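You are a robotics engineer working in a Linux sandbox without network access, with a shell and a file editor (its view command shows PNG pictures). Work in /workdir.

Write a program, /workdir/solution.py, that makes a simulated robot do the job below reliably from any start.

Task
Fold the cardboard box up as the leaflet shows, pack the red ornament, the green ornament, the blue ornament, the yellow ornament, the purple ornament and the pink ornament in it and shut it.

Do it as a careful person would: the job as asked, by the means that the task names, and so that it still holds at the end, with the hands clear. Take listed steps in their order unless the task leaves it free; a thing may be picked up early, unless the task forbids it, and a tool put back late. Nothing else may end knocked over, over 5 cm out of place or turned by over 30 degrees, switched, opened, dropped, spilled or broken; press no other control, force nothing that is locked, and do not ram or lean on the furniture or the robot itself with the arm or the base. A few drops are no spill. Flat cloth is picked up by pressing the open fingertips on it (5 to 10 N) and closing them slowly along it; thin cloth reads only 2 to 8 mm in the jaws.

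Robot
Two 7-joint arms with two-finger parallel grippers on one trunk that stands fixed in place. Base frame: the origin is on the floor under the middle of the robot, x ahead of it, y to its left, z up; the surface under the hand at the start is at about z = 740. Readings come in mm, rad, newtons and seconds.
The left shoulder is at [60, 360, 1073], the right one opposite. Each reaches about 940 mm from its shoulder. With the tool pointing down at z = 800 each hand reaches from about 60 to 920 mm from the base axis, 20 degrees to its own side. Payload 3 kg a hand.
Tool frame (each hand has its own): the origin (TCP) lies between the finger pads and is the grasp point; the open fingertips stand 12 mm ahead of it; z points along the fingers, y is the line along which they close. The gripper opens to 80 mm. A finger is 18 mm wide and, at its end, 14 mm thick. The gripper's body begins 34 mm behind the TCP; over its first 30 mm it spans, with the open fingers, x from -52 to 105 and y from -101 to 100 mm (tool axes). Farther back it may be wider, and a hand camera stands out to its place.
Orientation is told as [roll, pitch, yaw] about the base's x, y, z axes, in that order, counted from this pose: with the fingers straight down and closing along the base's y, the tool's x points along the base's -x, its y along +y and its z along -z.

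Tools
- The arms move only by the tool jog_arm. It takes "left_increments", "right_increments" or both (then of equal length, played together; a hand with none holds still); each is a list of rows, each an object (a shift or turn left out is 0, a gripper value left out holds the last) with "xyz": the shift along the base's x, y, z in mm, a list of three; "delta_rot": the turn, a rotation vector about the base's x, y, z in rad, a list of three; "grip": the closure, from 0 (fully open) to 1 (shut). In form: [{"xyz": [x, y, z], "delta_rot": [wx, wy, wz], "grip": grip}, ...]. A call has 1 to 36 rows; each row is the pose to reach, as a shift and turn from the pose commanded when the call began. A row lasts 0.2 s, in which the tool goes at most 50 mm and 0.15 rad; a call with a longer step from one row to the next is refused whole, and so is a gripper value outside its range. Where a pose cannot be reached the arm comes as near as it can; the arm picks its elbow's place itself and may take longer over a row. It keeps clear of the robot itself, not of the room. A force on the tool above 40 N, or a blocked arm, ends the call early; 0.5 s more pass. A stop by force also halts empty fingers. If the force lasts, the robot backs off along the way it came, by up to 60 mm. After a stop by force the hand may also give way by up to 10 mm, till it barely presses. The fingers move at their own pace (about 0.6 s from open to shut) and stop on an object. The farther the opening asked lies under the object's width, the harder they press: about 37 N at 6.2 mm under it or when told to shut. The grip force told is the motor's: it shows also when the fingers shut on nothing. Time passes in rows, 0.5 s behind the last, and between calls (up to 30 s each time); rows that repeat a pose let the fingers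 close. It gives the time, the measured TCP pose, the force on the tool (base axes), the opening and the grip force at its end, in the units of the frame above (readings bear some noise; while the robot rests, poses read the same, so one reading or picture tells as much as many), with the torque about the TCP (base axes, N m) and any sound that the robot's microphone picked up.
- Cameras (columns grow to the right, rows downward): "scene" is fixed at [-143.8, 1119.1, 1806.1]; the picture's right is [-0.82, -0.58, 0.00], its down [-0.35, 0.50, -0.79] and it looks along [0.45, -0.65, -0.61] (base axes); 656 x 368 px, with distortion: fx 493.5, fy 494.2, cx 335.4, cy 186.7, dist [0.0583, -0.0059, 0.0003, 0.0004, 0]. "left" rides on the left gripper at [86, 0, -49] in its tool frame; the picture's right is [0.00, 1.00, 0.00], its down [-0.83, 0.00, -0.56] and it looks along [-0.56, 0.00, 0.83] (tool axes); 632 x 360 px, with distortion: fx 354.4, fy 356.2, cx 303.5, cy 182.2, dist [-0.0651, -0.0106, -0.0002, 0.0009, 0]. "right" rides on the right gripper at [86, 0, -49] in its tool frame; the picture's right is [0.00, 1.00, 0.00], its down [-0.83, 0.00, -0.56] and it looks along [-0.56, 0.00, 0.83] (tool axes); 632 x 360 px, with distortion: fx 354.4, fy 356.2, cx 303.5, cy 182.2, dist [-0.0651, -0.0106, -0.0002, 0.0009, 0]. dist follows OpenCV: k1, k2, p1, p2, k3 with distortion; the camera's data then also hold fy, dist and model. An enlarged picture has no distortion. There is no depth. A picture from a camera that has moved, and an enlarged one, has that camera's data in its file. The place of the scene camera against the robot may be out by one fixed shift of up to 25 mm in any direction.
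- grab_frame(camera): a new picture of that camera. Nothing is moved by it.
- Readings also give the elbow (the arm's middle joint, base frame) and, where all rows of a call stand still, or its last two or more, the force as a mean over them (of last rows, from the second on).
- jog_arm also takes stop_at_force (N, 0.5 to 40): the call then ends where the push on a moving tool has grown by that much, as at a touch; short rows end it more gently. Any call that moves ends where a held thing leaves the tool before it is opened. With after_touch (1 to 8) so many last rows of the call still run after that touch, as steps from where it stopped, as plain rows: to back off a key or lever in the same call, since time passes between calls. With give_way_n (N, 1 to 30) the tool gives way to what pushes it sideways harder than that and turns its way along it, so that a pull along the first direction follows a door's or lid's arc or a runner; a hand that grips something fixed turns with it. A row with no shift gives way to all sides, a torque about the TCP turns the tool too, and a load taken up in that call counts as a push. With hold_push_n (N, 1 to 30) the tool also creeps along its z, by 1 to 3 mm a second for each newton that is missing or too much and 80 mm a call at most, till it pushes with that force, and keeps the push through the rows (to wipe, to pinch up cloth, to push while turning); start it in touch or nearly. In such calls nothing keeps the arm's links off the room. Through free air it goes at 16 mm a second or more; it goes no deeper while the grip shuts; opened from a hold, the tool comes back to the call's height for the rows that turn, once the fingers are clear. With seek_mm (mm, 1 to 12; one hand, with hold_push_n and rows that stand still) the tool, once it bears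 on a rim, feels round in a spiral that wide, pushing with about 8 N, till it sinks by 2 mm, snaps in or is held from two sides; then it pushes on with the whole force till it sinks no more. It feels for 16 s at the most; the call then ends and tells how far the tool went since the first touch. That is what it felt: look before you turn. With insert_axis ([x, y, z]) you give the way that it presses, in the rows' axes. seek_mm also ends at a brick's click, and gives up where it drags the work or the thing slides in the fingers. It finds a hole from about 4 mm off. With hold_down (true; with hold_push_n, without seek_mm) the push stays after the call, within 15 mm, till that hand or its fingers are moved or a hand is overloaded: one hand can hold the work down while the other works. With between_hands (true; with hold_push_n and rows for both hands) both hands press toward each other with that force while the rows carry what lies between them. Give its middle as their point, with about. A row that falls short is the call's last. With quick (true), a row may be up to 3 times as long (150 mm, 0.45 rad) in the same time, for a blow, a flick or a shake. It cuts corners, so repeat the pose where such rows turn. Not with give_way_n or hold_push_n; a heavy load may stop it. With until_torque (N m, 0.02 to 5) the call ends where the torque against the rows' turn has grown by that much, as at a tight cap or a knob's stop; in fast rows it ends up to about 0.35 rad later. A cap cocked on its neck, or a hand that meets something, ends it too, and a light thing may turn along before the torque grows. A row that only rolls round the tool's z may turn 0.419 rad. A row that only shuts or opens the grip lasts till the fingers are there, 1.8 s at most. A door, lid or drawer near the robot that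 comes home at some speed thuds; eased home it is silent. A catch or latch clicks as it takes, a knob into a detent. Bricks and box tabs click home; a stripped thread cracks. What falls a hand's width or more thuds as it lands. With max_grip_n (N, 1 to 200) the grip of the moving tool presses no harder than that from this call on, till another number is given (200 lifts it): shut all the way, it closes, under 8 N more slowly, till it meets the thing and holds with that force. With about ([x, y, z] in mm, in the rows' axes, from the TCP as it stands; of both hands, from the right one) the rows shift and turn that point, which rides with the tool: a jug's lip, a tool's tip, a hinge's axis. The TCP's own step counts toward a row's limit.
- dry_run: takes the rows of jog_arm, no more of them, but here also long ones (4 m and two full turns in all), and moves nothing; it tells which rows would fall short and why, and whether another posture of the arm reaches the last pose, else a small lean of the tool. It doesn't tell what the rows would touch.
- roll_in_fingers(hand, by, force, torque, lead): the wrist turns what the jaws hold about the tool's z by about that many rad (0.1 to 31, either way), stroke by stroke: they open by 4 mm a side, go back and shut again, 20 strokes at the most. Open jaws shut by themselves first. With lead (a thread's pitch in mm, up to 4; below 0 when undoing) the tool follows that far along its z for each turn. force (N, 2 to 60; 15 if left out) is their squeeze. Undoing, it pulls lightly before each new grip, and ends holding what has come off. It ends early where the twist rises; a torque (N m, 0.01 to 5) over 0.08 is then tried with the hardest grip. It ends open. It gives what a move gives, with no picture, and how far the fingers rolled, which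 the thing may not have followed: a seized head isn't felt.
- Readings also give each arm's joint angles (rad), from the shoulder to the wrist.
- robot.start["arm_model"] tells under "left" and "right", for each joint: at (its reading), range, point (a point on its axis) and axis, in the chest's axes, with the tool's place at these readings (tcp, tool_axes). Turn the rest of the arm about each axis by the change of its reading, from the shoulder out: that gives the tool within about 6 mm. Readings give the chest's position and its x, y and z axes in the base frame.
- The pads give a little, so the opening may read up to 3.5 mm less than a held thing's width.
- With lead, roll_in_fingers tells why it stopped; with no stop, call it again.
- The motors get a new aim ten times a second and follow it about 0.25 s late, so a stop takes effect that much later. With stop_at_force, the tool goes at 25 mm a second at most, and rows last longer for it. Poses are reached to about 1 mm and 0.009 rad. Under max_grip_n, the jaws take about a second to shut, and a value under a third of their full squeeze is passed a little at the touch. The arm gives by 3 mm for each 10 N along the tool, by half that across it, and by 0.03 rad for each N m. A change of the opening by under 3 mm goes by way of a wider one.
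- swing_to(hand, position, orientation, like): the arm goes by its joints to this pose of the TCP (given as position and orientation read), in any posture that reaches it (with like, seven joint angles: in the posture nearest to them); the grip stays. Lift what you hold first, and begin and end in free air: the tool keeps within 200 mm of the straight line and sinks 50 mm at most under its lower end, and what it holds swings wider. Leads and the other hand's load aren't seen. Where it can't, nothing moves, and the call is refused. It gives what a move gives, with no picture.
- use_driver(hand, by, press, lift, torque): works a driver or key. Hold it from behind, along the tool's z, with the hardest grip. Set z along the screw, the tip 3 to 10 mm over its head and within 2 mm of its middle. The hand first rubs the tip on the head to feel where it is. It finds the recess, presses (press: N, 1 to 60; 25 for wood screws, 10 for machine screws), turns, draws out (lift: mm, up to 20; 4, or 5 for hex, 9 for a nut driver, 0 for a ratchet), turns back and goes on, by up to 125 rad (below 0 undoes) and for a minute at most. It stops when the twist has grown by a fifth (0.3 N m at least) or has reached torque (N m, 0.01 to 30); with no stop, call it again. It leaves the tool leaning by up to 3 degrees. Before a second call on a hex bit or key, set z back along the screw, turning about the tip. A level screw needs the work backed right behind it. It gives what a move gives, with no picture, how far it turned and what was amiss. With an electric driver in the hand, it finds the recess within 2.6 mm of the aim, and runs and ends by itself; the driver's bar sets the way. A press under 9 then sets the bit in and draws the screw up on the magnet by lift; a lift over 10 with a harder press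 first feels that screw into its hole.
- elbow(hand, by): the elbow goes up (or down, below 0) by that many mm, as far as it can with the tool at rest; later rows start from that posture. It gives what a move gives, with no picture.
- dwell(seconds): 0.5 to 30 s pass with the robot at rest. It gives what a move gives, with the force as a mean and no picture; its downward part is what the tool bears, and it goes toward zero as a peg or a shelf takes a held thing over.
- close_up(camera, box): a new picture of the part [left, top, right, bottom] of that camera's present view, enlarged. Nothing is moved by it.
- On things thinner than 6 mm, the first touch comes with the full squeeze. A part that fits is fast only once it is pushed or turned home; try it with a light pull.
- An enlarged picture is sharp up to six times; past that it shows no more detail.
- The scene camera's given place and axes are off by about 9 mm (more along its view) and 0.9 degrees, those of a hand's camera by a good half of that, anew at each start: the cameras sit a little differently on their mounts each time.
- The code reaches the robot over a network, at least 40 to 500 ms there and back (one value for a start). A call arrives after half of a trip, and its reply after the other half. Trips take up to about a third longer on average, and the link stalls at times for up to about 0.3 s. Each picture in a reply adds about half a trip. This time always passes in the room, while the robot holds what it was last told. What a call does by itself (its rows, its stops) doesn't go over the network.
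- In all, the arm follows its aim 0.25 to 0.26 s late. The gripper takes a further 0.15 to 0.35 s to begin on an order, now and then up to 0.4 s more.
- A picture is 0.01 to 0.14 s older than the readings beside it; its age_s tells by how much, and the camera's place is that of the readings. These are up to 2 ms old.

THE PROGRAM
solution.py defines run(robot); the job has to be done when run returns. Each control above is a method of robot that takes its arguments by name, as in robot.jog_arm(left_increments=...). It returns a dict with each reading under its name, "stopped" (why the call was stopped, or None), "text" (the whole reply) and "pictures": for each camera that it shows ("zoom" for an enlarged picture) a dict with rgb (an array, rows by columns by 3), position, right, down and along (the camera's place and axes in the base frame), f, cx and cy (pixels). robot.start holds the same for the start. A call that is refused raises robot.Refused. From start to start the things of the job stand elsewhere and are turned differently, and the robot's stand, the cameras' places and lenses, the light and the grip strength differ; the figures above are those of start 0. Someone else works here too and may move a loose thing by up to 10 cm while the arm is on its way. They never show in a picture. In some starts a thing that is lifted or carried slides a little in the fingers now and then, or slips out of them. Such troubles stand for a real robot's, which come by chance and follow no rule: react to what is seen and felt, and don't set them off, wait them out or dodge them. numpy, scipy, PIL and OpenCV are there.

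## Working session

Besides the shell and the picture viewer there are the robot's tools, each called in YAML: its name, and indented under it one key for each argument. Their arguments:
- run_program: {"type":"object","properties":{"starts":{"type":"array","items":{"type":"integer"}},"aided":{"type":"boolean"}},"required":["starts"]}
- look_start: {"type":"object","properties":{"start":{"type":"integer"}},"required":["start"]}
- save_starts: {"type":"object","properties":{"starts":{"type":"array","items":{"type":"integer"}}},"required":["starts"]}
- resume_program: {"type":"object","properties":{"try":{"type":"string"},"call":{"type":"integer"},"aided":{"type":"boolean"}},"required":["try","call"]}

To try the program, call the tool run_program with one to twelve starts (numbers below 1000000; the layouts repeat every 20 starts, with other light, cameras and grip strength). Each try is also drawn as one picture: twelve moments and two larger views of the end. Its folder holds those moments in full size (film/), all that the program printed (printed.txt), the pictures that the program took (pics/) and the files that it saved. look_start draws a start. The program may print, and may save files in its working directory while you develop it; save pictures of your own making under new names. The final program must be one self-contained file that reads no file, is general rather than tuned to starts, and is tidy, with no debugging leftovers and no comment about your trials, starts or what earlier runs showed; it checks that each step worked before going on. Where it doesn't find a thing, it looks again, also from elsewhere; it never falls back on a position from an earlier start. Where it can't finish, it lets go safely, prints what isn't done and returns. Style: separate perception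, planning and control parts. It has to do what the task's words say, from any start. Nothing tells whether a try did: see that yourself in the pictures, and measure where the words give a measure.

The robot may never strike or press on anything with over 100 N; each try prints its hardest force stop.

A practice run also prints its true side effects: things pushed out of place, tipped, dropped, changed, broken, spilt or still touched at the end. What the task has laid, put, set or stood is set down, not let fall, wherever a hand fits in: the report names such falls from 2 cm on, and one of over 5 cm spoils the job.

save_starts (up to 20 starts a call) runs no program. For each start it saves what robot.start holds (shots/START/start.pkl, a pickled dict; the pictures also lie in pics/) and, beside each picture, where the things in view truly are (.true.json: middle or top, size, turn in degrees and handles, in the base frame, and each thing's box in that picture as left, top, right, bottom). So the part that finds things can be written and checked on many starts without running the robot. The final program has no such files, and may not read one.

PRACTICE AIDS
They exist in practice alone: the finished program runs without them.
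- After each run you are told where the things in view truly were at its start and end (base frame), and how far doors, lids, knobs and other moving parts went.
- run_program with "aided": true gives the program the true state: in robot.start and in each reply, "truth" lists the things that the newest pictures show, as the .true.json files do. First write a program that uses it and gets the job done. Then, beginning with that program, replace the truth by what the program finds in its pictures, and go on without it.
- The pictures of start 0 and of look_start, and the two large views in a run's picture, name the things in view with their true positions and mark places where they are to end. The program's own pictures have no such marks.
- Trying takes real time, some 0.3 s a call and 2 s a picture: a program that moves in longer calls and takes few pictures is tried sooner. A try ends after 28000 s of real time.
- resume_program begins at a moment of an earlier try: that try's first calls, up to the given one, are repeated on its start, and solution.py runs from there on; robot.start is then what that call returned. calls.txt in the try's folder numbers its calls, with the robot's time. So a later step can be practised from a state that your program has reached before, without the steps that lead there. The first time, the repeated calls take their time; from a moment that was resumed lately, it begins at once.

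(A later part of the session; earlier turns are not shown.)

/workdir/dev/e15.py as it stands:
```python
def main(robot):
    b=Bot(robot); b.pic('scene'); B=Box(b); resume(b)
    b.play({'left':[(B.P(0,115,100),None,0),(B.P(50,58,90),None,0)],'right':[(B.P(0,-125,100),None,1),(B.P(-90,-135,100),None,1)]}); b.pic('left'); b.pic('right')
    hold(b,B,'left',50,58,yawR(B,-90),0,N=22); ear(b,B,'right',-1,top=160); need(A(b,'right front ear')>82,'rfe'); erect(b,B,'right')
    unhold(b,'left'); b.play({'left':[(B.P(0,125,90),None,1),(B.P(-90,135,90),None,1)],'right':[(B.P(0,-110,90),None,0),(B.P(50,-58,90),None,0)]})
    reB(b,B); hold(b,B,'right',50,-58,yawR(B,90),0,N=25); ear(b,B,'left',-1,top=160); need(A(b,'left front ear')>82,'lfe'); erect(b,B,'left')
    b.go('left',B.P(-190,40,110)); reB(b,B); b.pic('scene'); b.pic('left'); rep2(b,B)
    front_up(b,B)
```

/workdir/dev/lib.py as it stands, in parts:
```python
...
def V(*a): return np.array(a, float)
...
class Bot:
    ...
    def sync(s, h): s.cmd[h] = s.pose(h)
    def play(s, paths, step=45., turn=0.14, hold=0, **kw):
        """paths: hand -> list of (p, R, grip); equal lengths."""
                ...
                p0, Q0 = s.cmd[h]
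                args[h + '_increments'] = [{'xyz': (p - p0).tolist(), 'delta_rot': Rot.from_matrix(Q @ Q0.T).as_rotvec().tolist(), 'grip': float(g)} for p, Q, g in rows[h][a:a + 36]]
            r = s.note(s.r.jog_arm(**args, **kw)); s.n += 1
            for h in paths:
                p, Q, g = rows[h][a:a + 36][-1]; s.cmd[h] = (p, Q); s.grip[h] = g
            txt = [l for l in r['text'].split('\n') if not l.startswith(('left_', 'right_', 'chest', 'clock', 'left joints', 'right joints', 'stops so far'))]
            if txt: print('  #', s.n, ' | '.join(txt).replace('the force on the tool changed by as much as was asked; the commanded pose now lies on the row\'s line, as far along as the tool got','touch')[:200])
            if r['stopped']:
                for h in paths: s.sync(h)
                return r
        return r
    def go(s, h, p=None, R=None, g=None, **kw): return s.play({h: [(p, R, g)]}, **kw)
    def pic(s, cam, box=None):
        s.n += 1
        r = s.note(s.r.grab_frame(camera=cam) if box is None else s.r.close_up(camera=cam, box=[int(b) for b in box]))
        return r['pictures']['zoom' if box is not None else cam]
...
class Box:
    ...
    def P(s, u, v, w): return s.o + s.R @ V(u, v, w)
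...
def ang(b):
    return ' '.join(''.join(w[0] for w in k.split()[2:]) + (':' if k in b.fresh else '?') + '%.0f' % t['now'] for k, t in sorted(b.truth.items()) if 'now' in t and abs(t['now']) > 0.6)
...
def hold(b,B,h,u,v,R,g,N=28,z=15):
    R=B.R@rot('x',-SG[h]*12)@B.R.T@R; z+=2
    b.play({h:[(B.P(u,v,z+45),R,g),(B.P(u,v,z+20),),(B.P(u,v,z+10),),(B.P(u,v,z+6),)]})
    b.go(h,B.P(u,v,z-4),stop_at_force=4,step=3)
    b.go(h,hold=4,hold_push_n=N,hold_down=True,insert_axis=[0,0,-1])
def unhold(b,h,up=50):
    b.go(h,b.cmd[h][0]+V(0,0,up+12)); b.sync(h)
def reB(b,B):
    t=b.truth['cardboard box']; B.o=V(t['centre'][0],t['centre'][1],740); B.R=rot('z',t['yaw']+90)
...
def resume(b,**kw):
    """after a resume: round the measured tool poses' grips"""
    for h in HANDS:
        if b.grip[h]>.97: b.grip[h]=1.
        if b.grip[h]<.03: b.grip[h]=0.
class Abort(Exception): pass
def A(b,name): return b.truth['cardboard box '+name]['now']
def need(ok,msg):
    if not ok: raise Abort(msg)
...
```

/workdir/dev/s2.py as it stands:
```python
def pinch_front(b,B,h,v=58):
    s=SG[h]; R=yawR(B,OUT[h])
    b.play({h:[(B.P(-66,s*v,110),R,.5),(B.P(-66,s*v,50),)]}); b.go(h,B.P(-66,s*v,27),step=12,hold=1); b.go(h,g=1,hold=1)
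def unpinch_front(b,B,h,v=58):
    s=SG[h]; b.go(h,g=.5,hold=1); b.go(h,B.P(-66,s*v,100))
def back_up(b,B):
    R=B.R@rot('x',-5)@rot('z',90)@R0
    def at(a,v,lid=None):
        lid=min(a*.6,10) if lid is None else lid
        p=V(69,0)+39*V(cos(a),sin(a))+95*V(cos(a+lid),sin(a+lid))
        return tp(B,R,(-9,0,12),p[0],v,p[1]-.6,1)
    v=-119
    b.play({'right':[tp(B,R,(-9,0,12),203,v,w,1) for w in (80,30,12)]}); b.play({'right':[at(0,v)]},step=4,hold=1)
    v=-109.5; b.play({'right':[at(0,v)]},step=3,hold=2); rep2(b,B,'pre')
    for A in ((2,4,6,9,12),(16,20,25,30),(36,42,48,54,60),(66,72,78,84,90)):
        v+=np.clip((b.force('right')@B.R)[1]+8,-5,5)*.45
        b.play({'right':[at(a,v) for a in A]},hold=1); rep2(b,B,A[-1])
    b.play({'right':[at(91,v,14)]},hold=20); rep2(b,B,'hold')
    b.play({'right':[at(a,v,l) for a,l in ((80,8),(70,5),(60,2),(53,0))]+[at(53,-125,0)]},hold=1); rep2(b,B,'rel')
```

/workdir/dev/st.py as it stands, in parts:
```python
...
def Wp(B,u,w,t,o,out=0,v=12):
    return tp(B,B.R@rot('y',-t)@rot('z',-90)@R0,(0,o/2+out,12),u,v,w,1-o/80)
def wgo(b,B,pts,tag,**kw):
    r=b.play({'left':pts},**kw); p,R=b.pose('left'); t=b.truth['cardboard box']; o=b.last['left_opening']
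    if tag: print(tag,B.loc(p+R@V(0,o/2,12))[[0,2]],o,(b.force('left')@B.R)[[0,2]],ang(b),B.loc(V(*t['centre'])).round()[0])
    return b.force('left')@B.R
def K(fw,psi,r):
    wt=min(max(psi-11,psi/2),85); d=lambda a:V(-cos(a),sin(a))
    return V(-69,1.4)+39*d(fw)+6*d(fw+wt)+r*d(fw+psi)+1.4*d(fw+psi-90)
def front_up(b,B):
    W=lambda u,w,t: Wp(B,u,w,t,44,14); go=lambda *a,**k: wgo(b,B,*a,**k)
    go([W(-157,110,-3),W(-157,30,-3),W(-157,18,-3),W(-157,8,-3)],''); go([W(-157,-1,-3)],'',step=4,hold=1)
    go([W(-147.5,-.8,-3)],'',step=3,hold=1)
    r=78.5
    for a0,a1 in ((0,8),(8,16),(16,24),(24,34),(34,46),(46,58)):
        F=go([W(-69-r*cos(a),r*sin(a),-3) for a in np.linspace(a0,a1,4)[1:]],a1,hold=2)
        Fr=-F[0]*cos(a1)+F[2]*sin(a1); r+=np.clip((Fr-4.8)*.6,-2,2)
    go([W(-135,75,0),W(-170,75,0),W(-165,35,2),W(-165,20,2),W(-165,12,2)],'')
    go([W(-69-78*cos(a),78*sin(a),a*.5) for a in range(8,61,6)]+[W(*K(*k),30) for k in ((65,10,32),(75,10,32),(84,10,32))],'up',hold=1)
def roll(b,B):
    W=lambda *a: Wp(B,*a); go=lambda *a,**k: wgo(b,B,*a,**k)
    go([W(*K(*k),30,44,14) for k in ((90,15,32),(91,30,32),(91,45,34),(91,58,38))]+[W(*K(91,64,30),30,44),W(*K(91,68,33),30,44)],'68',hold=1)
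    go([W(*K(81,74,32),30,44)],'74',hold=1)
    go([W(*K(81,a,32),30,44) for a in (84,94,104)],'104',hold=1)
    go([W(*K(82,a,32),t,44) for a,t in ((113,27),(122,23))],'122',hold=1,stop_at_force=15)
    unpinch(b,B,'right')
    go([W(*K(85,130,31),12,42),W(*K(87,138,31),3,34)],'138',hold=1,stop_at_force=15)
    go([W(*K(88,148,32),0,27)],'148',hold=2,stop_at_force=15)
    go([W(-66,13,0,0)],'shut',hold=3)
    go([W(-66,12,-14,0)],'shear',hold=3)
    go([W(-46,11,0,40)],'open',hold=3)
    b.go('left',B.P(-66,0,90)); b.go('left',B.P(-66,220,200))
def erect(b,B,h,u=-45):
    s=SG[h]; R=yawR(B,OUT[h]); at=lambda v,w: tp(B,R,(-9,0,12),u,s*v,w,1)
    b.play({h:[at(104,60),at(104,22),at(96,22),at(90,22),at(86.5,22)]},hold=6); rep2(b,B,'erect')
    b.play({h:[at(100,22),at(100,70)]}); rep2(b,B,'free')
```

resume_program:
  try: "036_start0"
  call: 17
  aided: true

```text
start 0: the program ran to its end; ended at 100 s after 38 calls; force stops 0; side effects: ornament box is still touched; ornament box inner is still touched; ornament box back is still touched; picture: runs/038_start0/film.png
truly, at the start (base frame, mm): cardboard box middle [513.0, 139.0, 741.0], turned -89.0 degrees; red ornament middle [434.0, -52.0, 754.0], turned -90.0 degrees; cardboard box inside top [515.0, 139.0, 743.0], turned -89.0 degrees; green ornament middle [434.0, -128.0, 754.0], turned -73.0 degrees; blue ornament middle [510.0, -52.0, 754.0], turned -56.0 degrees; yellow ornament middle [510.0, -128.0, 754.0], turned -39.0 degrees; purple ornament middle [586.0, -52.0, 754.0], turned -22.0 degrees; pink ornament middle [586.0, -128.0, 754.0], turned -5.0 degrees; cardboard box left side middle [512.0, 245.0, 741.0], turned to 0.0 degrees (shut 90.0, open 0.0); cardboard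 box left front ear middle [422.0, 244.0, 741.0], turned to 0.0 degrees (shut 90.0, open 0.0); cardboard box left back ear middle [600.0, 246.0, 741.0], turned to 0.0 degrees (shut 90.0, open 0.0); blue t-shirt middle [477.0, -310.0, 766.0]; cardboard box front wall middle [424.0, 138.0, 741.0], turned to -0.0 degrees (shut 90.0, open 0.0); cardboard box back wall middle [602.0, 140.0, 741.0], turned to -0.0 degrees (shut 90.0, open 0.0); cardboard box wall top middle [402.0, 138.0, 741.0], turned to -0.0 degrees (shut 90.0, open 0.0); folded red t-shirt middle [713.0, -272.0, 770.0], turned -89.0 degrees
truly, at the end (base frame, mm): cardboard box middle [521.0, 139.0, 741.0], turned -90.0 degrees; red ornament middle [434.0, -52.0, 754.0], turned -90.0 degrees; cardboard box inside top [522.0, 139.0, 743.0], turned -90.0 degrees; blue ornament middle [510.0, -52.0, 754.0], turned -56.0 degrees; yellow ornament middle [510.0, -128.0, 754.0], turned -39.0 degrees; pink ornament middle [586.0, -128.0, 754.0], turned -5.0 degrees; cardboard box inner wall middle [447.0, 138.0, 806.0], turned to 6.4 degrees (shut 90.0, open 0.0); cardboard box wall top middle [444.0, 138.0, 783.0], turned to 13.3 degrees (shut 90.0, open 0.0); cardboard box right back ear middle [606.0, 41.0, 761.0], turned to -31.3 degrees (shut 90.0, open 0.0); cardboard box right side middle [521.0, 52.0, 761.0], turned to 91.1 degrees (shut 90.0, open 0.0); cardboard box front wall middle [448.0, 138.0, 761.0], turned to 78.7 degrees (shut 90.0, open 0.0); cardboard box back wall middle [609.0, 139.0, 741.0], turned to 0.1 degrees (shut 90.0, open 0.0); cardboard box left front ear middle [454.0, 201.0, 762.0], turned to 89.2 degrees (shut 90.0, open 0.0); cardboard box right front ear middle [455.0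, 76.0, 760.0], turned to 90.5 degrees (shut 90.0, open 0.0); cardboard box right lid wing middle [696.0, 43.0, 742.0], turned to 0.4 degrees (shut 90.0, open 0.0); cardboard box lid middle [693.0, 140.0, 742.0], turned to -0.0 degrees (shut 90.0, open 0.0)
truly, parts that move: cardboard box left side turns from 90 (shut) to 0 (open) degrees: 0 at the start, 0 to 92.3 on the way, 87.9 at the end; cardboard box left front ear turns from 90 (shut) to 0 (open) degrees: 0 at the start, -15.8 to 153.9 on the way, 89.2 at the end; cardboard box left back ear turns from 90 (shut) to 0 (open) degrees: 0 at the start, -16 to 0 on the way, -16 at the end; cardboard box front wall turns from 90 (shut) to 0 (open) degrees: -0 at the start, -0 to 78.7 on the way, 78.7 at the end; cardboard box back wall turns from 90 (shut) to 0 (open) degrees: -0 at the start, -0 to 0.1 on the way, 0.1 at the end; cardboard box wall top turns from 90 (shut) to 0 (open) degrees: -0 at the start, -0 to 20.5 on the way, 13.3 at the end; cardboard box right side turns from 90 (shut) to 0 (open) degrees: 91 at the start, 82.3 to 91.8 on the way, 91.1 at the end; cardboard box right back ear turns from 90 (shut) to 0 (open) degrees: -31.3 at the start, -31.3 to -31.3 on the way, -31.3 at the end
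  # 6 stopped in row 4 (left hand): touch
ear l[52.3 58.5 16.5] F[-7.   0.5 22.4] r[-56.  -66.5  24.1] F[-0.2  1.3  0.3] | lbe:-16 lfe?-16 ls:88 rbe?-31 rfe:156 rs:83 | [1 0 1] -89 
rel l[52.4 58.5 16.5] F[-5.7  1.  20.3] r[-94.3 -58.9  68.6] F[-0.4 -0.2 -0.6] | lbe:-16 lfe?-16 ls:88 rbe?-31 rfe:91 rs:82 | [1 0 1] -89 
erect l[52.5 58.5 16.5] F[-4.4  0.4 21.6] r[-45.5 -95.8  33.5] F[-0.  -1.5  0.7] | lbe:-16 lfe?-16 ls:88 rbe:-31 rfe:91 rs:92 | [1 0 1] -89 
free l[52.5 58.5 16.6] F[-3.4  0.2 20.3] r[ -46.4 -109.6   80.6] F[ 0.   0.5 -0.5] | lbe:-16 lfe:-16 ls:88 rbe?-31 rfe:91 rs:91 | [1 0 1] -89 
  # 17 stopped in row 4 (right hand): touch
ear l[-54.5  68.2  24.6] F[-0.4 -0.3  0. ] r[ 50.5 -55.6  16.6] F[-6.  -5.  25.9] | lbe?-16 lfe:154 ls:81 rbe:-31 rfe:91 rs:91 | [1 2 1] -89 
rel l[-92.5  59.5  70.9] F[-0.2 -1.  -0.2] r[ 50.6 -55.5  16.5] F[-6.7 -4.8 25.3] | lbe?-16 lfe:89 ls:80 rbe:-31 rfe:91 rs:91 | [1 2 1] -89 
erect l[-44.4  97.7  34.1] F[0.2 6.9 1.8] r[ 50.6 -55.5  16.5] F[-4.1 -4.6 24.4] | lbe?-16 lfe:89 ls:92 rbe:-31 rfe:91 rs:91 | [2 2 1] -89 
free l[-44.3 108.3  83.5] F[ 0.3  0.3 -0.6] r[ 50.6 -55.5  16.5] F[-5.  -1.  24.6] | lbe:-16 lfe:89 ls:88 rbe:-31 rfe:91 rs:91 | [2 2 1] -89 
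 l[-189.2   35.9  109.2] F[0.6 0.2 0.2] r[ 48.7 -57.5  16.5] F[-4.4 -2.  25.5] | lbe?-16 lfe?89 ls:88 rbe:-31 rfe:90 rs:91 | [0 0 1] -89 
8 [-162.3   10.3] 43.2 [-5.8  0.6] fw:4 iw:2 lbe?-16 lfe:89 ls?88 rbe:-31 rfe:90 rs:91 wt:2 2.0
16 [-160.4   22.1] 43.8 [-4.2 -0.1] fw:10 iw:5 lbe?-16 lfe:89 ls?88 rbe:-31 rfe:90 rs:91 wt:6 2.0
24 [-156.3   32.3] 43.5 [-4.9 -0.1] fw:14 iw:8 lbe?-16 lfe:89 ls?88 rbe:-31 rfe:90 rs:91 wt:9 2.0
34 [-150.    44.2] 43.2 [-7.   1.7] fw:20 iw:12 lbe?-16 lfe:89 ls?88 rbe:-31 rfe:90 rs:91 wt:13 2.0
46 [-139.6   58. ] 43.6 [-4.4  1.2] fw:32 iw:12 lbe?-16 lfe:89 ls?88 rbe:-31 rfe:90 rs:91 wt:13 2.0
58 [-125.4   67.7] 43.2 [-5.6  4.9] fw:39 iw:14 lbe?-16 lfe:89 ls?88 rbe:-31 rfe:90 rs:91 wt:20 2.0
up [-82.9  71.7] 44.1 [-1.4 -1.5] fw:79 iw:6 lbe?-16 lfe:89 ls?88 rbe:-31 rfe:90 rs:91 wt:13 3.0
```

```bash
cd /workdir; head -c 600 $(ls -d runs/* | tail -1)/printed.txt; tail -1 $(ls -d runs/* | tail -1)/calls.txt
```

```text
  # 6 stopped in row 4 (left hand): touch
ear l[52.3 58.5 16.5] F[-7.   0.5 22.4] r[-56.  -66.5  24.1] F[-0.2  1.3  0.3] | lbe:-16 lfe?-16 ls:88 rbe?-31 rfe:156 rs:83 | [1 0 1] -89 
rel l[52.4 58.5 16.5] F[-5.7  1.  20.3] r[-94.3 -58.9  68.6] F[-0.4 -0.2 -0.6] | lbe:-16 lfe?-16 ls:88 rbe?-31 rfe:91 rs:82 | [1 0 1] -89 
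erect l[52.5 58.5 16.5] F[-4.4  0.4 21.6] r[-45.5 -95.8  33.5] F[-0.  -1.5  0.7] | lbe:-16 lfe?-16 ls:88 rbe:-31 rfe:91 rs:92 | [1 0 1] -89 
free l[52.5 58.5 16.6] F[-3.4  0.2 20.3] r[ -46.4 -109.6   80.6] F[ 0.   0.5 -0.5] | lbe:-16 lfe:-16 ls:88 rbe?-31 rfe:91 rs:91 | [1 0 1] 55 100.1 s jog_arm
```

```bash
cd /workdir
cat > dev/e13.py <<'E'
def main(robot):
    b=Bot(robot); b.pic('scene'); b.pic('left'); b.pic('right'); B=Box(b); resume(b); B.o-=B.R@V(1,0,0)
    W=lambda *a: Wp(B,*a); go=lambda *a,**k: wgo(b,B,*a,**k)
    go([W(*K(*k),30,44,14) for k in ((90,18,32),(91,30,32))],'30',hold=1)
    go([W(*K(*k),30,44,14) for k in ((91,45,34),(91,58,38))],'58',hold=1)
    go([W(*K(91,64,29),30,44),W(*K(91,68,30),30,44)],'68',hold=1)
    go([W(*K(88,a,30),30,44) for a in (76,84,92)],'92',hold=1)
    go([W(*K(88,a,30),30,44) for a in (98,104)],'104',hold=1)
    go([W(*K(88,a,30),t,44) for a,t in ((113,27),(122,23))],'122',hold=1)
    need(A(b,'wall top')>45,'wt')
    unhold(b,'right'); b.go('right',B.P(70,-200,150))
    go([W(*K(88,130,30),12,42),W(*K(88,138,30),3,34)],'138',hold=1)
    go([W(*K(88,148,31),0,27)],'148',hold=2)
    go([W(-62,11,0,19)],'19',hold=2)
    go([W(-66,10,0,0)],'shut',hold=6,max_grip_n=20)
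    go([W(-66,6,0,0)],'press',hold=3)
    go([W(-46,9,0,40)],'open',hold=3,max_grip_n=200)
E
./mk dev/st.py dev/s2.py dev/e13.py
```

```text
(no output)
```

resume_program:
  try: "038_start0"
  call: 55
  aided: true

```text
start 0: the program ran to its end; ended at 108 s after 9 calls; force stops 4, the hardest at 64 N; side effects: ornament box inner is still touched; ornament box back is still touched; ornament box lid is still touched; picture: runs/039_start0/film.png
truly, at the start (base frame, mm): cardboard box middle [513.0, 139.0, 741.0], turned -89.0 degrees; red ornament middle [434.0, -52.0, 754.0], turned -90.0 degrees; cardboard box inside top [515.0, 139.0, 743.0], turned -89.0 degrees; green ornament middle [434.0, -128.0, 754.0], turned -73.0 degrees; blue ornament middle [510.0, -52.0, 754.0], turned -56.0 degrees; yellow ornament middle [510.0, -128.0, 754.0], turned -39.0 degrees; purple ornament middle [586.0, -52.0, 754.0], turned -22.0 degrees; pink ornament middle [586.0, -128.0, 754.0], turned -5.0 degrees; cardboard box left side middle [512.0, 245.0, 741.0], turned to 0.0 degrees (shut 90.0, open 0.0); cardboard box left front ear middle [422.0, 244.0, 741.0], turned to 0.0 degrees (shut 90.0, open 0.0); cardboard box left back ear middle [600.0, 246.0, 741.0], turned to 0.0 degrees (shut 90.0, open 0.0); blue t-shirt middle [477.0, -310.0, 766.0]; cardboard box front wall middle [424.0, 138.0, 741.0], turned to -0.0 degrees (shut 90.0, open 0.0); cardboard box back wall middle [602.0, 140.0, 741.0], turned to -0.0 degrees (shut 90.0, open 0.0); cardboard box wall top middle [402.0, 138.0, 741.0], turned to -0.0 degrees (shut 90.0, open 0.0); folded red t-shirt middle [713.0, -272.0, 770.0], turned -89.0 degrees
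truly, at the end (base frame, mm): cardboard box middle [536.0, 133.0, 741.0], turned -99.0 degrees; pink ornament middle [586.0, -128.0, 754.0], turned -5.0 degrees; cardboard box wall top middle [471.0, 143.0, 784.0], turned to 28.2 degrees (shut 90.0, open 0.0); cardboard box inner wall middle [484.0, 141.0, 802.0], turned to 7.8 degrees (shut 90.0, open 0.0); cardboard box front wall middle [469.0, 143.0, 761.0], turned to 91.4 degrees (shut 90.0, open 0.0); cardboard box right back ear middle [606.0, 23.0, 761.0], turned to -31.2 degrees (shut 90.0, open 0.0); cardboard box back wall middle [624.0, 119.0, 741.0], turned to 0.1 degrees (shut 90.0, open 0.0); cardboard box right side middle [523.0, 47.0, 761.0], turned to 90.5 degrees (shut 90.0, open 0.0); cardboard box left front ear middle [487.0, 205.0, 762.0], turned to 104.6 degrees (shut 90.0, open 0.0); cardboard box lid middle [707.0, 107.0, 742.0], turned to 0.2 degrees (shut 90.0, open 0.0); cardboard box left side middle [550.0, 219.0, 761.0], turned to 87.2 degrees (shut 90.0, open 0.0); cardboard box right lid wing middle [695.0, 11.0, 742.0], turned to 0.4 degrees (shut 90.0, open 0.0); cardboard box left back ear middle [637.0, 212.0, 760.0], turned to -16.0 degrees (shut 90.0, open 0.0); drying board middle [510.0, -90.0, 743.0], turned -90.0 degrees; cardboard box left lid wing middle [724.0, 202.0, 742.0], turned to 0.2 degrees (shut 90.0, open 0.0); cardboard box lid flap middle [785.0, 95.0, 742.0], turned to -0.0 degrees (shut 90.0, open 0.0)
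truly, parts that move: cardboard box left side turns from 90 (shut) to 0 (open) degrees: 0 at the start, 0 to 92.3 on the way, 87.2 at the end; cardboard box left front ear turns from 90 (shut) to 0 (open) degrees: 0 at the start, -15.8 to 153.3 on the way, 104.6 at the end; cardboard box left back ear turns from 90 (shut) to 0 (open) degrees: 0 at the start, -16 to 0 on the way, -16 at the end; cardboard box front wall turns from 90 (shut) to 0 (open) degrees: -0 at the start, -0 to 91.6 on the way, 91.4 at the end; cardboard box back wall turns from 90 (shut) to 0 (open) degrees: -0 at the start, -0 to 0.4 on the way, 0.1 at the end; cardboard box wall top turns from 90 (shut) to 0 (open) degrees: -0 at the start, -0 to 28.4 on the way, 28.2 at the end; cardboard box right side turns from 90 (shut) to 0 (open) degrees: 91 at the start, 82.5 to 92.3 on the way, 90.5 at the end; cardboard box right back ear turns from 90 (shut) to 0 (open) degrees: -31.3 at the start, -31.3 to -31.2 on the way, -31.2 at the end
30 [-67.5  68.5] 43.3 [-11.5   4.9] fw:91 iw:5 lbe:-16 lfe:90 ls:88 rbe:-31 rfe?92 rs:91 wt:14 2.0
  # 5 stopped in row 3 (left hand): the force on the tool passed its limit at 43 N (the readings are from after the stop); the commanded pose is now the measured one
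58 [-57.2  68.3] 45.5 [-3.   3.3] fw:90 iw:5 lbe:-16 lfe:90 ls:88 rbe:-31 rfe?92 rs:91 wt:13 14.0
68 [-44.2  63.5] 42.9 [-26.2  23. ] fw:92 iw:4 lbe:-16 lfe:108 ls:87 rbe:-31 rfe?92 rs:91 wt:19 17.0
  # 7 stopped in row 2 (left hand): the force on the tool passed its limit at 47 N (the readings are from after the stop); the commanded pose is now the measured one
92 [-45.7  64.4] 46.0 [-10.    3.8] fw:92 iw:7 lbe:-16 lfe:108 ls:87 rbe:-31 rfe?92 rs:91 wt:19 17.0
  # 8 stopped in row 2 (left hand): the force on the tool passed its limit at 40 N (the readings are from after the stop); the commanded pose is now the measured one
104 [-44.9  62.7] 42.3 [-7.9  5.1] fw:92 iw:8 lbe:-16 lfe:108 ls:87 rbe:-31 rfe?92 rs:91 wt:22 17.0
  # 9 stopped in row 2 (left hand): the force on the tool passed its limit at 64 N (the readings are from after the stop); the commanded pose is now the measured one
122 [-41.1  61.5] 46.7 [-9.1  4.1] fw:91 iw:8 lbe:-16 lfe:105 ls:87 rbe:-31 rfe?92 rs:90 wt:28 16.0
ABORT wt
```

```bash
cd /workdir; ls runs/039_start0/film runs/039_start0/pics; python3 -c "
from PIL import Image
im=Image.open('runs/039_start0/film.png'); print(im.size); im.crop((0,615,1280,1000)).save('m.png')"
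```

```text
runs/039_start0/film:
00_29s.png
01_34s.png
02_47s.png
03_54s.png
04_60s.png
05_72s.png
06_84s.png
07_90s.png
08_96s.png
09_101s.png
10_107s.png
11_108s.png

runs/039_start0/pics:
074_scene.json
074_scene.png
075_left.json
075_left.png
076_right.json
076_right.png
(1280, 1000)
```

View /workdir/m.png

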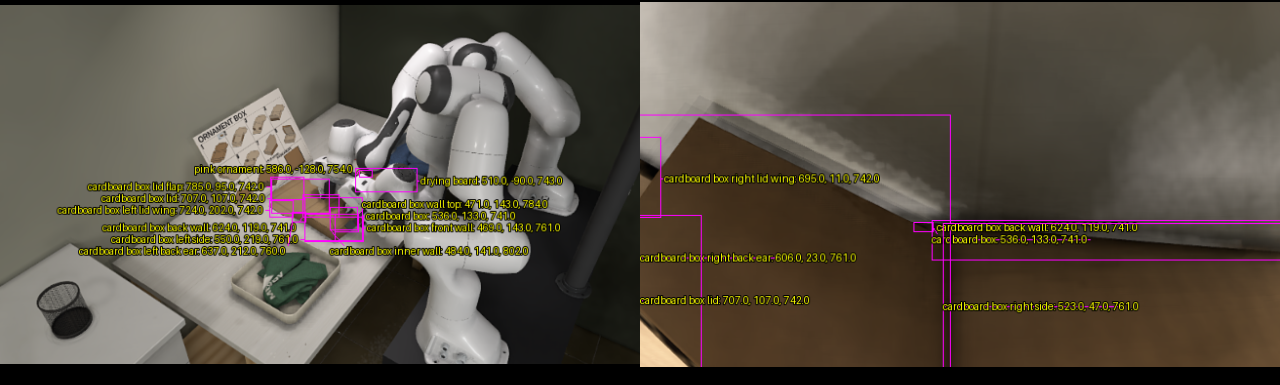

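```bash
cd /workdir; python3 -c "
from PIL import Image
o=Image.new('RGB',(1260,720))
for k,f in enumerate(['film/09_101s','film/11_108s']):
    im=Image.open('runs/039_start0/'+f+'.png'); print(im.size); o.paste(im.crop((270,130,480,250)).resize((630,360),Image.LANCZOS),(630*k,0))
for k,f in enumerate(['pics/075_left','pics/076_right']):
    o.paste(Image.open('runs/039_start0/'+f+'.png'),(630*k,360))
o.save('m.png')"
```

```text
(640, 400)
(640, 400)
```

View /workdir/m.png

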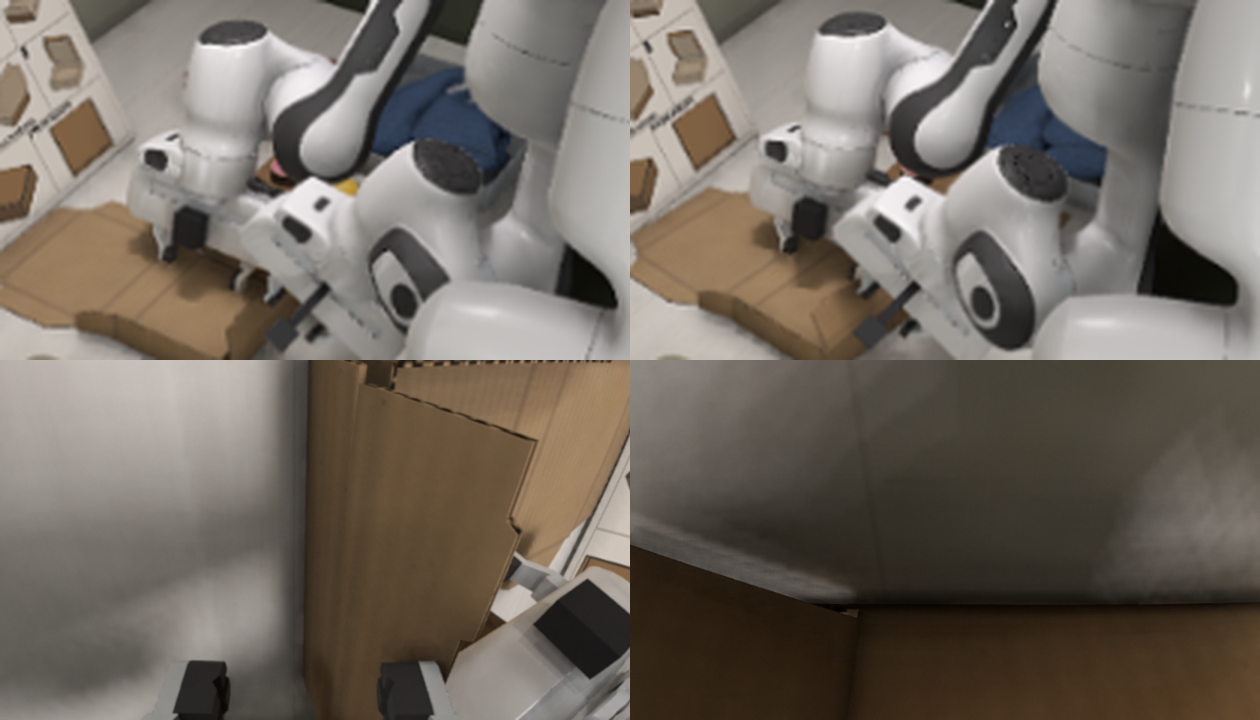

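```bash
cd /workdir
python3 - <<'E'
s=open('dev/lib.py').read()
s=s.replace("-SG[h]*12)","-SG[h]*8)").replace("z+=2","z+=1.3")
s=s.replace("                for h in paths: s.sync(h)\n","                for h in paths: s.sync(h)\n                if 'limit' in r['text'] or 'blocked' in r['text']: raise Abort(ang(s))\n")
open('dev/lib.py','w').write(s)
s=open('dev/st.py').read()
s=s.replace("((0,8),(8,16),(16,24),(24,34),(34,46),(46,58))","((0,8),(8,18),(18,32))")
s=s.replace("go([W(-135,75,0),W(-170,75,0),","go([W(-146,47,0),W(-170,47,0),")
a=s.index('def roll('); z=s.index('def erect')
s=s[:a]+'''def roll(b,B):
    W=lambda *a: Wp(B,*a); go=lambda *a,**k: wgo(b,B,*a,**k)
    go([W(*K(*k),30,44,14) for k in ((90,18,32),(91,30,32))],'30',hold=1)
    go([W(*K(*k),30,44,14) for k in ((91,45,34),(91,58,38))],'58',hold=1)
    go([W(*K(91,64,29),30,44),W(*K(91,68,30),30,44)],'68',hold=1)
    go([W(*K(88,a,30),30,44) for a in (76,84,92)],'92',hold=1)
    go([W(*K(88,a,30),30,44) for a in (98,104)],'104',hold=1)
    go([W(*K(88,a,30),t,44) for a,t in ((113,27),(122,23))],'122',hold=1)
    need(A(b,'wall top')>45,'wt')
    unhold(b,'right'); b.go('right',B.P(90,-200,150))
    go([W(*K(88,130,30),12,42),W(*K(88,138,30),3,34)],'138',hold=1)
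    go([W(*K(88,148,31),0,27)],'148',hold=2)
    go([W(-62,11,0,19)],'19',hold=2)
    go([W(-66,10,0,0)],'shut',hold=6,max_grip_n=20)
    go([W(-66,6,0,0)],'press',hold=3)
    go([W(-46,9,0,40)],'open',hold=3,max_grip_n=200)
'''+s[z:]
open('dev/st.py','w').write(s)
s=open('dev/e15.py').read()
s=s.replace("50,58","88,58").replace("50,-58","88,-58")+"    reB(b,B); roll(b,B)\n"
open('dev/e15.py','w').write(s)
E
./mk dev/st.py dev/s2.py dev/e15.py
```

```text
(no output)
```

resume_program:
  try: "036_start0"
  call: 17
  aided: true

```text
start 0: the program ran to its end; ended at 103 s after 41 calls; force stops 0; side effects: ornament box is still touched; ornament box front is still touched; ornament box lid is still touched; picture: runs/040_start0/film.png
truly, at the start (base frame, mm): cardboard box middle [513.0, 139.0, 741.0], turned -89.0 degrees; red ornament middle [434.0, -52.0, 754.0], turned -90.0 degrees; cardboard box inside top [515.0, 139.0, 743.0], turned -89.0 degrees; green ornament middle [434.0, -128.0, 754.0], turned -73.0 degrees; blue ornament middle [510.0, -52.0, 754.0], turned -56.0 degrees; yellow ornament middle [510.0, -128.0, 754.0], turned -39.0 degrees; purple ornament middle [586.0, -52.0, 754.0], turned -22.0 degrees; pink ornament middle [586.0, -128.0, 754.0], turned -5.0 degrees; cardboard box left side middle [512.0, 245.0, 741.0], turned to 0.0 degrees (shut 90.0, open 0.0); cardboard box left front ear middle [422.0, 244.0, 741.0], turned to 0.0 degrees (shut 90.0, open 0.0); cardboard box left back ear middle [600.0, 246.0, 741.0], turned to 0.0 degrees (shut 90.0, open 0.0); blue t-shirt middle [477.0, -310.0, 766.0]; cardboard box front wall middle [424.0, 138.0, 741.0], turned to -0.0 degrees (shut 90.0, open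 0.0); cardboard box back wall middle [602.0, 140.0, 741.0], turned to -0.0 degrees (shut 90.0, open 0.0); cardboard box wall top middle [402.0, 138.0, 741.0], turned to -0.0 degrees (shut 90.0, open 0.0); folded red t-shirt middle [713.0, -272.0, 770.0], turned -89.0 degrees
truly, at the end (base frame, mm): cardboard box middle [520.0, 138.0, 741.0], turned -90.0 degrees; red ornament middle [434.0, -52.0, 754.0], turned -90.0 degrees; cardboard box inside top [522.0, 138.0, 743.0], turned -90.0 degrees; green ornament middle [434.0, -128.0, 754.0], turned -73.0 degrees; blue ornament middle [510.0, -52.0, 754.0], turned -56.0 degrees; purple ornament middle [586.0, -52.0, 754.0], turned -22.0 degrees; pink ornament middle [586.0, -128.0, 754.0], turned -5.0 degrees; cardboard box front wall middle [431.0, 138.0, 742.0], turned to 1.1 degrees (shut 90.0, open 0.0); cardboard box right back ear middle [605.0, 41.0, 761.0], turned to -31.3 degrees (shut 90.0, open 0.0); cardboard box left front ear middle [454.0, 201.0, 762.0], turned to 91.1 degrees (shut 90.0, open 0.0); cardboard box wall top middle [408.0, 137.0, 742.0], turned to -0.7 degrees (shut 90.0, open 0.0); cardboard box back wall middle [609.0, 139.0, 741.0], turned to 0.1 degrees (shut 90.0, open 0.0); cardboard box right front ear middle [455.0, 76.0, 760.0], turned to 91.3 degrees (shut 90.0, open 0.0); cardboard box inner wall middle [386.0, 137.0, 742.0], turned to -0.4 degrees (shut 90.0, open 0.0); cardboard box right side middle [521.0, 52.0, 761.0], turned to 91.1 degrees (shut 90.0, open 0.0); cardboard box right lid wing middle [695.0, 43.0, 742.0], turned to 0.4 degrees (shut 90.0, open 0.0)
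truly, parts that move: cardboard box left side turns from 90 (shut) to 0 (open) degrees: 0 at the start, 0 to 92.3 on the way, 87.8 at the end; cardboard box left front ear turns from 90 (shut) to 0 (open) degrees: 0 at the start, -15.8 to 156.2 on the way, 91.1 at the end; cardboard box left back ear turns from 90 (shut) to 0 (open) degrees: 0 at the start, -16 to 0 on the way, -16 at the end; cardboard box front wall turns from 90 (shut) to 0 (open) degrees: -0 at the start, -0 to 18.9 on the way, 1.1 at the end; cardboard box back wall turns from 90 (shut) to 0 (open) degrees: -0 at the start, -0 to 0.1 on the way, 0.1 at the end; cardboard box wall top turns from 90 (shut) to 0 (open) degrees: -0 at the start, -0.7 to 11.2 on the way, -0.7 at the end; cardboard box right side turns from 90 (shut) to 0 (open) degrees: 91 at the start, 82.9 to 92.2 on the way, 91.1 at the end; cardboard box right back ear turns from 90 (shut) to 0 (open) degrees: -31.3 at the start, -31.3 to -31.3 on the way, -31.3 at the end
  # 6 stopped in row 4 (left hand): touch
ear l[89.8 58.9 16. ] F[-5.8  0.7 20.7] r[-55.4 -66.9  22.9] F[-0.8  1.   0. ] | lbe:-16 lfe?-16 ls:88 rbe?-31 rfe:157 rs:83 | [1 0 1] -89 
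rel l[89.8 58.9 16. ] F[-6.7  0.7 21.7] r[-94.3 -60.   67.6] F[ 0.1  0.3 -0.3] | lbe:-16 lfe?-16 ls:88 rbe?-31 rfe:91 rs:83 | [1 0 1] -89 
erect l[90.  58.8 16. ] F[-6.8  2.  20.7] r[-45.  -95.8  32.5] F[-0.3 -1.3  0.8] | lbe:-16 lfe?-16 ls:88 rbe:-31 rfe:91 rs:92 | [1 0 1] -89 
free l[90.1 58.8 16. ] F[-6.9  2.3 22.5] r[ -45.6 -109.7   80.4] F[-0.2 -0.7  1.1] | lbe:-16 lfe?-16 ls:88 rbe:-31 rfe:91 rs:91 | [1 0 1] -89 
  # 17 stopped in row 4 (right hand): touch
ear l[-53.4  68.   23.2] F[-0.2  0.7 -0.5] r[ 88.8 -56.1  15.9] F[-4.3 -2.9 24.7] | lbe?-16 lfe:156 ls:82 rbe:-31 rfe?91 rs:91 | [1 1 1] -89 
rel l[-91.4  59.2  69.4] F[0.  0.4 0.5] r[ 88.8 -56.   15.9] F[-5.4 -4.1 25.1] | lbe?-16 lfe:91 ls:80 rbe:-31 rfe?91 rs:91 | [1 1 1] -89 
erect l[-44.   97.3  31.9] F[-0.5  4.  -1.2] r[ 88.9 -56.   15.9] F[-6.  -4.4 25.2] | lbe:-16 lfe:91 ls:92 rbe:-31 rfe?91 rs:91 | [1 1 1] -89 
free l[-44.8 109.3  82.2] F[-0.7  0.3 -0.2] r[ 88.9 -56.   15.9] F[-5.1 -4.  23.8] | lbe:-16 lfe:91 ls:88 rbe:-31 rfe?91 rs:91 | [1 1 1] -89 
 l[-188.3   36.7  108.4] F[0.6 0.2 0.1] r[ 87.9 -56.9  15.9] F[-4.3 -3.6 25.6] | lbe:-16 lfe?91 ls?88 rbe:-31 rfe:91 rs:91 | [0 0 1] -89 
8 [-162.3    8.9] 43.2 [-7.6 -0.1] fw:3 iw:2 lbe?-16 lfe:91 ls?88 rbe:-31 rfe:91 rs:91 wt:2 3.0
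18 [-159.4   23.5] 43.9 [-3.5 -0.8] fw:10 iw:5 lbe?-16 lfe:91 ls?88 rbe:-31 rfe:91 rs:91 wt:6 3.0
32 [-151.1   40.8] 43.7 [-4.1  0. ] fw:19 iw:10 lbe?-16 lfe:91 ls?88 rbe:-31 rfe:91 rs:91 wt:11 3.0
up [-82.4  69.2] 44.4 [-0.7 -0.1] fw:3 lbe?-16 lfe:91 ls?88 rbe:-31 rfe:91 rs:91 wt:-1 3.0
30 [-60.3  64.5] 44.4 [-0.2  0.6] fw:3 lbe?-16 lfe:91 ls?88 rbe:-31 rfe:91 rs:91 wt:-1 0.0
58 [-41.9  56.8] 44.4 [-0.5  0.5] fw:3 lbe?-16 lfe:91 ls?88 rbe:-31 rfe:91 rs:91 wt:-1 0.0
68 [-34.6  54.1] 44.4 [ 0.2 -1. ] fw:3 lbe?-16 lfe:91 ls:88 rbe:-31 rfe:91 rs:91 wt:-1 0.0
92 [-33.1  41.2] 44.4 [0.1 0. ] fw:3 lbe?-16 lfe:91 ls:88 rbe:-31 rfe:91 rs:91 wt:-1 0.0
104 [-34.1  34.8] 44.4 [ 0.6 -0.2] fw:3 lbe?-16 lfe:91 ls:88 rbe:-31 rfe:91 rs:91 wt:-1 0.0
122 [-37.   26.4] 44.1 [ 0.5 -0.7] fw:1 lbe?-16 lfe:91 ls:88 rbe:-31 rfe:91 rs:91 wt:-1 0.0
ABORT wt
```

```bash
cd /workdir; grep -n grab runs/040_start0/calls.txt | tr '\n' ' '
python3 - <<'E'
s=open('dev/st.py').read()
s=s.replace("((0,8),(8,18),(18,32))","((0,8),(8,18),(18,30),(30,43),(43,56))")
s=s.replace("go([W(-146,47,0),W(-170,47,0),","go([W(-135,72,0),W(-170,72,0),").replace("(Fr-4.8)*.6","(Fr-4.8)*.45")
open('dev/st.py','w').write(s)
E
cat > dev/e13.py <<'E'
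def main(robot):
    b=Bot(robot); b.pic('scene'); b.pic('left'); b.pic('right'); B=Box(b); resume(b)
    front_up(b,B); need(A(b,'front wall')>70,'fw'); reB(b,B); roll(b,B)
E
./mk dev/st.py dev/s2.py dev/e13.py
```

```text
2:2 1.5 s grab_frame 11:11 17.5 s grab_frame 18:18 31.0 s grab_frame 20:20 32.5 s grab_frame 21:21 32.6 s grab_frame 43:43 81.2 s grab_frame 44:44 81.4 s grab_frame 
```

resume_program:
  try: "040_start0"
  call: 44
  aided: true

```text
start 0: the program ran to its end; ended at 119 s after 27 calls; force stops 0; side effects: ornament box front is still touched; ornament box inner is still touched; picture: runs/041_start0/film.png
truly, at the start (base frame, mm): cardboard box middle [513.0, 139.0, 741.0], turned -89.0 degrees; red ornament middle [434.0, -52.0, 754.0], turned -90.0 degrees; cardboard box inside top [515.0, 139.0, 743.0], turned -89.0 degrees; green ornament middle [434.0, -128.0, 754.0], turned -73.0 degrees; blue ornament middle [510.0, -52.0, 754.0], turned -56.0 degrees; yellow ornament middle [510.0, -128.0, 754.0], turned -39.0 degrees; purple ornament middle [586.0, -52.0, 754.0], turned -22.0 degrees; pink ornament middle [586.0, -128.0, 754.0], turned -5.0 degrees; cardboard box left side middle [512.0, 245.0, 741.0], turned to 0.0 degrees (shut 90.0, open 0.0); cardboard box left front ear middle [422.0, 244.0, 741.0], turned to 0.0 degrees (shut 90.0, open 0.0); cardboard box left back ear middle [600.0, 246.0, 741.0], turned to 0.0 degrees (shut 90.0, open 0.0); blue t-shirt middle [477.0, -310.0, 766.0]; cardboard box front wall middle [424.0, 138.0, 741.0], turned to -0.0 degrees (shut 90.0, open 0.0); cardboard box back wall middle [602.0, 140.0, 741.0], turned to -0.0 degrees (shut 90.0, open 0.0); cardboard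 box wall top middle [402.0, 138.0, 741.0], turned to -0.0 degrees (shut 90.0, open 0.0); folded red t-shirt middle [713.0, -272.0, 770.0], turned -89.0 degrees
truly, at the end (base frame, mm): cardboard box middle [517.0, 138.0, 742.0], turned -89.0 degrees; red ornament middle [434.0, -52.0, 754.0], turned -90.0 degrees; cardboard box inside top [519.0, 138.0, 743.0], turned -89.0 degrees; blue ornament middle [510.0, -52.0, 754.0], turned -56.0 degrees; yellow ornament middle [510.0, -128.0, 754.0], turned -39.0 degrees; purple ornament middle [586.0, -52.0, 754.0], turned -22.0 degrees; pink ornament middle [586.0, -128.0, 754.0], turned -5.0 degrees; cardboard box front wall middle [439.0, 137.0, 759.0], turned to 61.5 degrees (shut 90.0, open 0.0); cardboard box inner wall middle [452.0, 137.0, 787.0], turned to 36.8 degrees (shut 90.0, open 0.0); cardboard box wall top middle [431.0, 137.0, 779.0], turned to 64.5 degrees (shut 90.0, open 0.0); cardboard box left front ear middle [450.0, 200.0, 762.0], turned to 88.8 degrees (shut 90.0, open 0.0); cardboard box right front ear middle [452.0, 75.0, 761.0], turned to 89.4 degrees (shut 90.0, open 0.0); cardboard box left side middle [516.0, 225.0, 761.0], turned to 87.9 degrees (shut 90.0, open 0.0); cardboard box right side middle [518.0, 52.0, 761.0], turned to 90.7 degrees (shut 90.0, open 0.0); cardboard box back wall middle [606.0, 139.0, 742.0], turned to 0.2 degrees (shut 90.0, open 0.0); cardboard box right back ear middle [603.0, 41.0, 761.0], turned to -31.2 degrees (shut 90.0, open 0.0)
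truly, parts that move: cardboard box left side turns from 90 (shut) to 0 (open) degrees: 0 at the start, 0 to 92.3 on the way, 87.9 at the end; cardboard box left front ear turns from 90 (shut) to 0 (open) degrees: 0 at the start, -15.8 to 153.6 on the way, 88.8 at the end; cardboard box left back ear turns from 90 (shut) to 0 (open) degrees: 0 at the start, -16 to 0 on the way, -15.9 at the end; cardboard box front wall turns from 90 (shut) to 0 (open) degrees: -0 at the start, -0 to 91.3 on the way, 61.5 at the end; cardboard box back wall turns from 90 (shut) to 0 (open) degrees: -0 at the start, -0 to 0.2 on the way, 0.2 at the end; cardboard box wall top turns from 90 (shut) to 0 (open) degrees: -0 at the start, -0.9 to 98.2 on the way, 64.5 at the end; cardboard box right side turns from 90 (shut) to 0 (open) degrees: 91 at the start, 82.1 to 92.3 on the way, 90.7 at the end; cardboard box right back ear turns from 90 (shut) to 0 (open) degrees: -31.3 at the start, -31.3 to -31.2 on the way, -31.2 at the end
8 [-164.4   10.1] 43.4 [-6.4  0.3] fw:4 iw:2 lbe?-16 lfe:89 rbe:-31 rfe:91 rs:91 wt:2 1.0
18 [-160.8   24.3] 43.8 [-3.2 -0.2] fw:11 iw:5 lbe?-16 lfe:89 rbe:-31 rfe:91 rs:91 wt:6 1.0
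30 [-154.    39.1] 43.9 [-5.6  1. ] fw:17 iw:10 lbe?-16 lfe:89 rbe:-31 rfe:91 rs:91 wt:12 2.0
43 [-144.6   53.8] 43.1 [-7.4  2.4] fw:29 iw:11 lbe?-16 lfe:89 rbe:-31 rfe:91 rs:91 wt:12 2.0
56 [-130.3   67. ] 43.3 [-4.8  4.6] fw:42 iw:11 lbe?-16 lfe:89 rbe:-31 rfe:91 rs:91 wt:13 2.0
up [-85.4  70.6] 44.0 [-1.5 -0.6] fw:81 iw:6 lbe?-16 lfe:89 rbe:-31 rfe:91 rs:91 wt:7 2.0
30 [-65.3  67.2] 44.2 [-2.8  3.2] fw:91 iw:12 lbe?-16 lfe:91 rbe:-31 rfe:91 rs:91 wt:16 0.0
58 [-46.4  58. ] 44.2 [-4.8  1. ] fw:91 iw:11 lbe?-16 lfe:102 rbe:-31 rfe:102 rs:91 wt:45 0.0
68 [-37.5  56.7] 44.2 [-3.8  1.9] fw:91 iw:10 lbe?-16 lfe:103 ls:87 rbe:-31 rfe:103 rs:91 wt:55 0.0
92 [-34.7  45. ] 44.6 [0.  3.1] fw:90 iw:10 lbe?-16 lfe:92 ls:88 rbe:-31 rfe:91 rs:91 wt:76 0.0
104 [-34.9  37.2] 44.6 [1.4 3.2] fw:90 iw:10 lbe?-16 lfe:92 ls:89 rbe:-31 rfe:91 rs:91 wt:89 0.0
122 [-37.6  29.4] 44.8 [3.2 5.1] fw:89 iw:18 lbe?-16 lfe:90 ls:90 rbe:-31 rfe:91 rs:91 wt:98 0.0
  # 22 stopped in row 5 (left hand): the held thing left the tool; the commanded pose is now the measured one
138 [-44.4  21.5] 33.1 [0.8 1.1] fw:90 iw:31 lbe:-16 lfe:90 ls:90 rbe:-31 rfe:90 rs:91 wt:98 -7.0
148 [-45.9  17.2] 27.3 [0.6 2.9] fw:90 iw:45 lbe:-16 lfe:90 ls:90 rbe:-31 rfe:90 rs:91 wt:98 -2.0
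19 [-60.6  13. ] 21.1 [2.3 7.1] fw:88 iw:60 lbe:-16 lfe:89 ls:90 rbe:-31 rfe:89 rs:91 wt:97 -11.0
shut [-56.8  12.9] 20.7 [-2.4 10.5] fw:89 iw:64 lbe:-16 lfe:90 ls:90 rbe:-31 rfe:90 rs:91 wt:94 -7.0
press [-56.7  12.9] 20.6 [-6.7 20.9] fw:90 iw:65 lbe:-16 lfe:90 ls:90 rbe:-31 rfe:90 rs:91 wt:92 -7.0
open [-47.5   8. ] 39.5 [0.3 0.2] fw:62 iw:37 lbe:-16 lfe:89 ls:88 rbe:-31 rfe:89 rs:91 wt:64 -3.0
```

```bash
cd /workdir; grep -n "" runs/041_start0/calls.txt | sed -n '56,71p' | tr '\n' ' '
python3 - <<'E'
s=open('dev/lib.py').read()
s=s.replace("                if 'limit' in r['text']","""                if 'held thing' in r['text']:
                    k=a+int(r['text'].split('stopped in row ')[1].split()[0])-1
                    return s.play({h:rows[h][k:] for h in paths},step,turn,0,**kw)
                if 'limit' in r['text']""")
open('dev/lib.py','w').write(s)
E
cat > dev/e13.py <<'E'
def main(robot):
    b=Bot(robot); b.pic('scene'); b.pic('left'); b.pic('right'); B=Box(b); resume(b)
    W=lambda *a: Wp(B,*a); go=lambda *a,**k: wgo(b,B,*a,**k)
    go([W(-41,24,12,38),W(-45,19,0,30)],'138',hold=1)
    go([W(-50,13,-8,27)],'148',hold=2,step=4)
    go([W(-66,12,-8,0)],'shut',hold=4,max_grip_n=25,step=4)
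    go([W(-66,12,-4,0)],'light',hold=5,max_grip_n=7)
    go([W(-66,8,-4,0)],'press',hold=3,step=2)
    go([W(-46,11,0,40)],'open',hold=3,max_grip_n=200)
E
./mk dev/st.py dev/s2.py dev/e13.py
```

```text
56:56 95.7 s jog_arm 57:57 98.9 s jog_arm 58:58 100.1 s jog_arm 59:59 101.3 s jog_arm 60:60 102.5 s jog_arm 61:61 103.9 s jog_arm 62:62 105.1 s jog_arm 63:63 106.3 s jog_arm 64:64 107.3 s jog_arm 65:65 108.7 s jog_arm 66:66 110.2 s jog_arm 67:67 112.1 s jog_arm 68:68 113.8 s jog_arm 69:69 115.8 s jog_arm 70:70 117.2 s jog_arm 71:71 118.8 s jog_arm 
```

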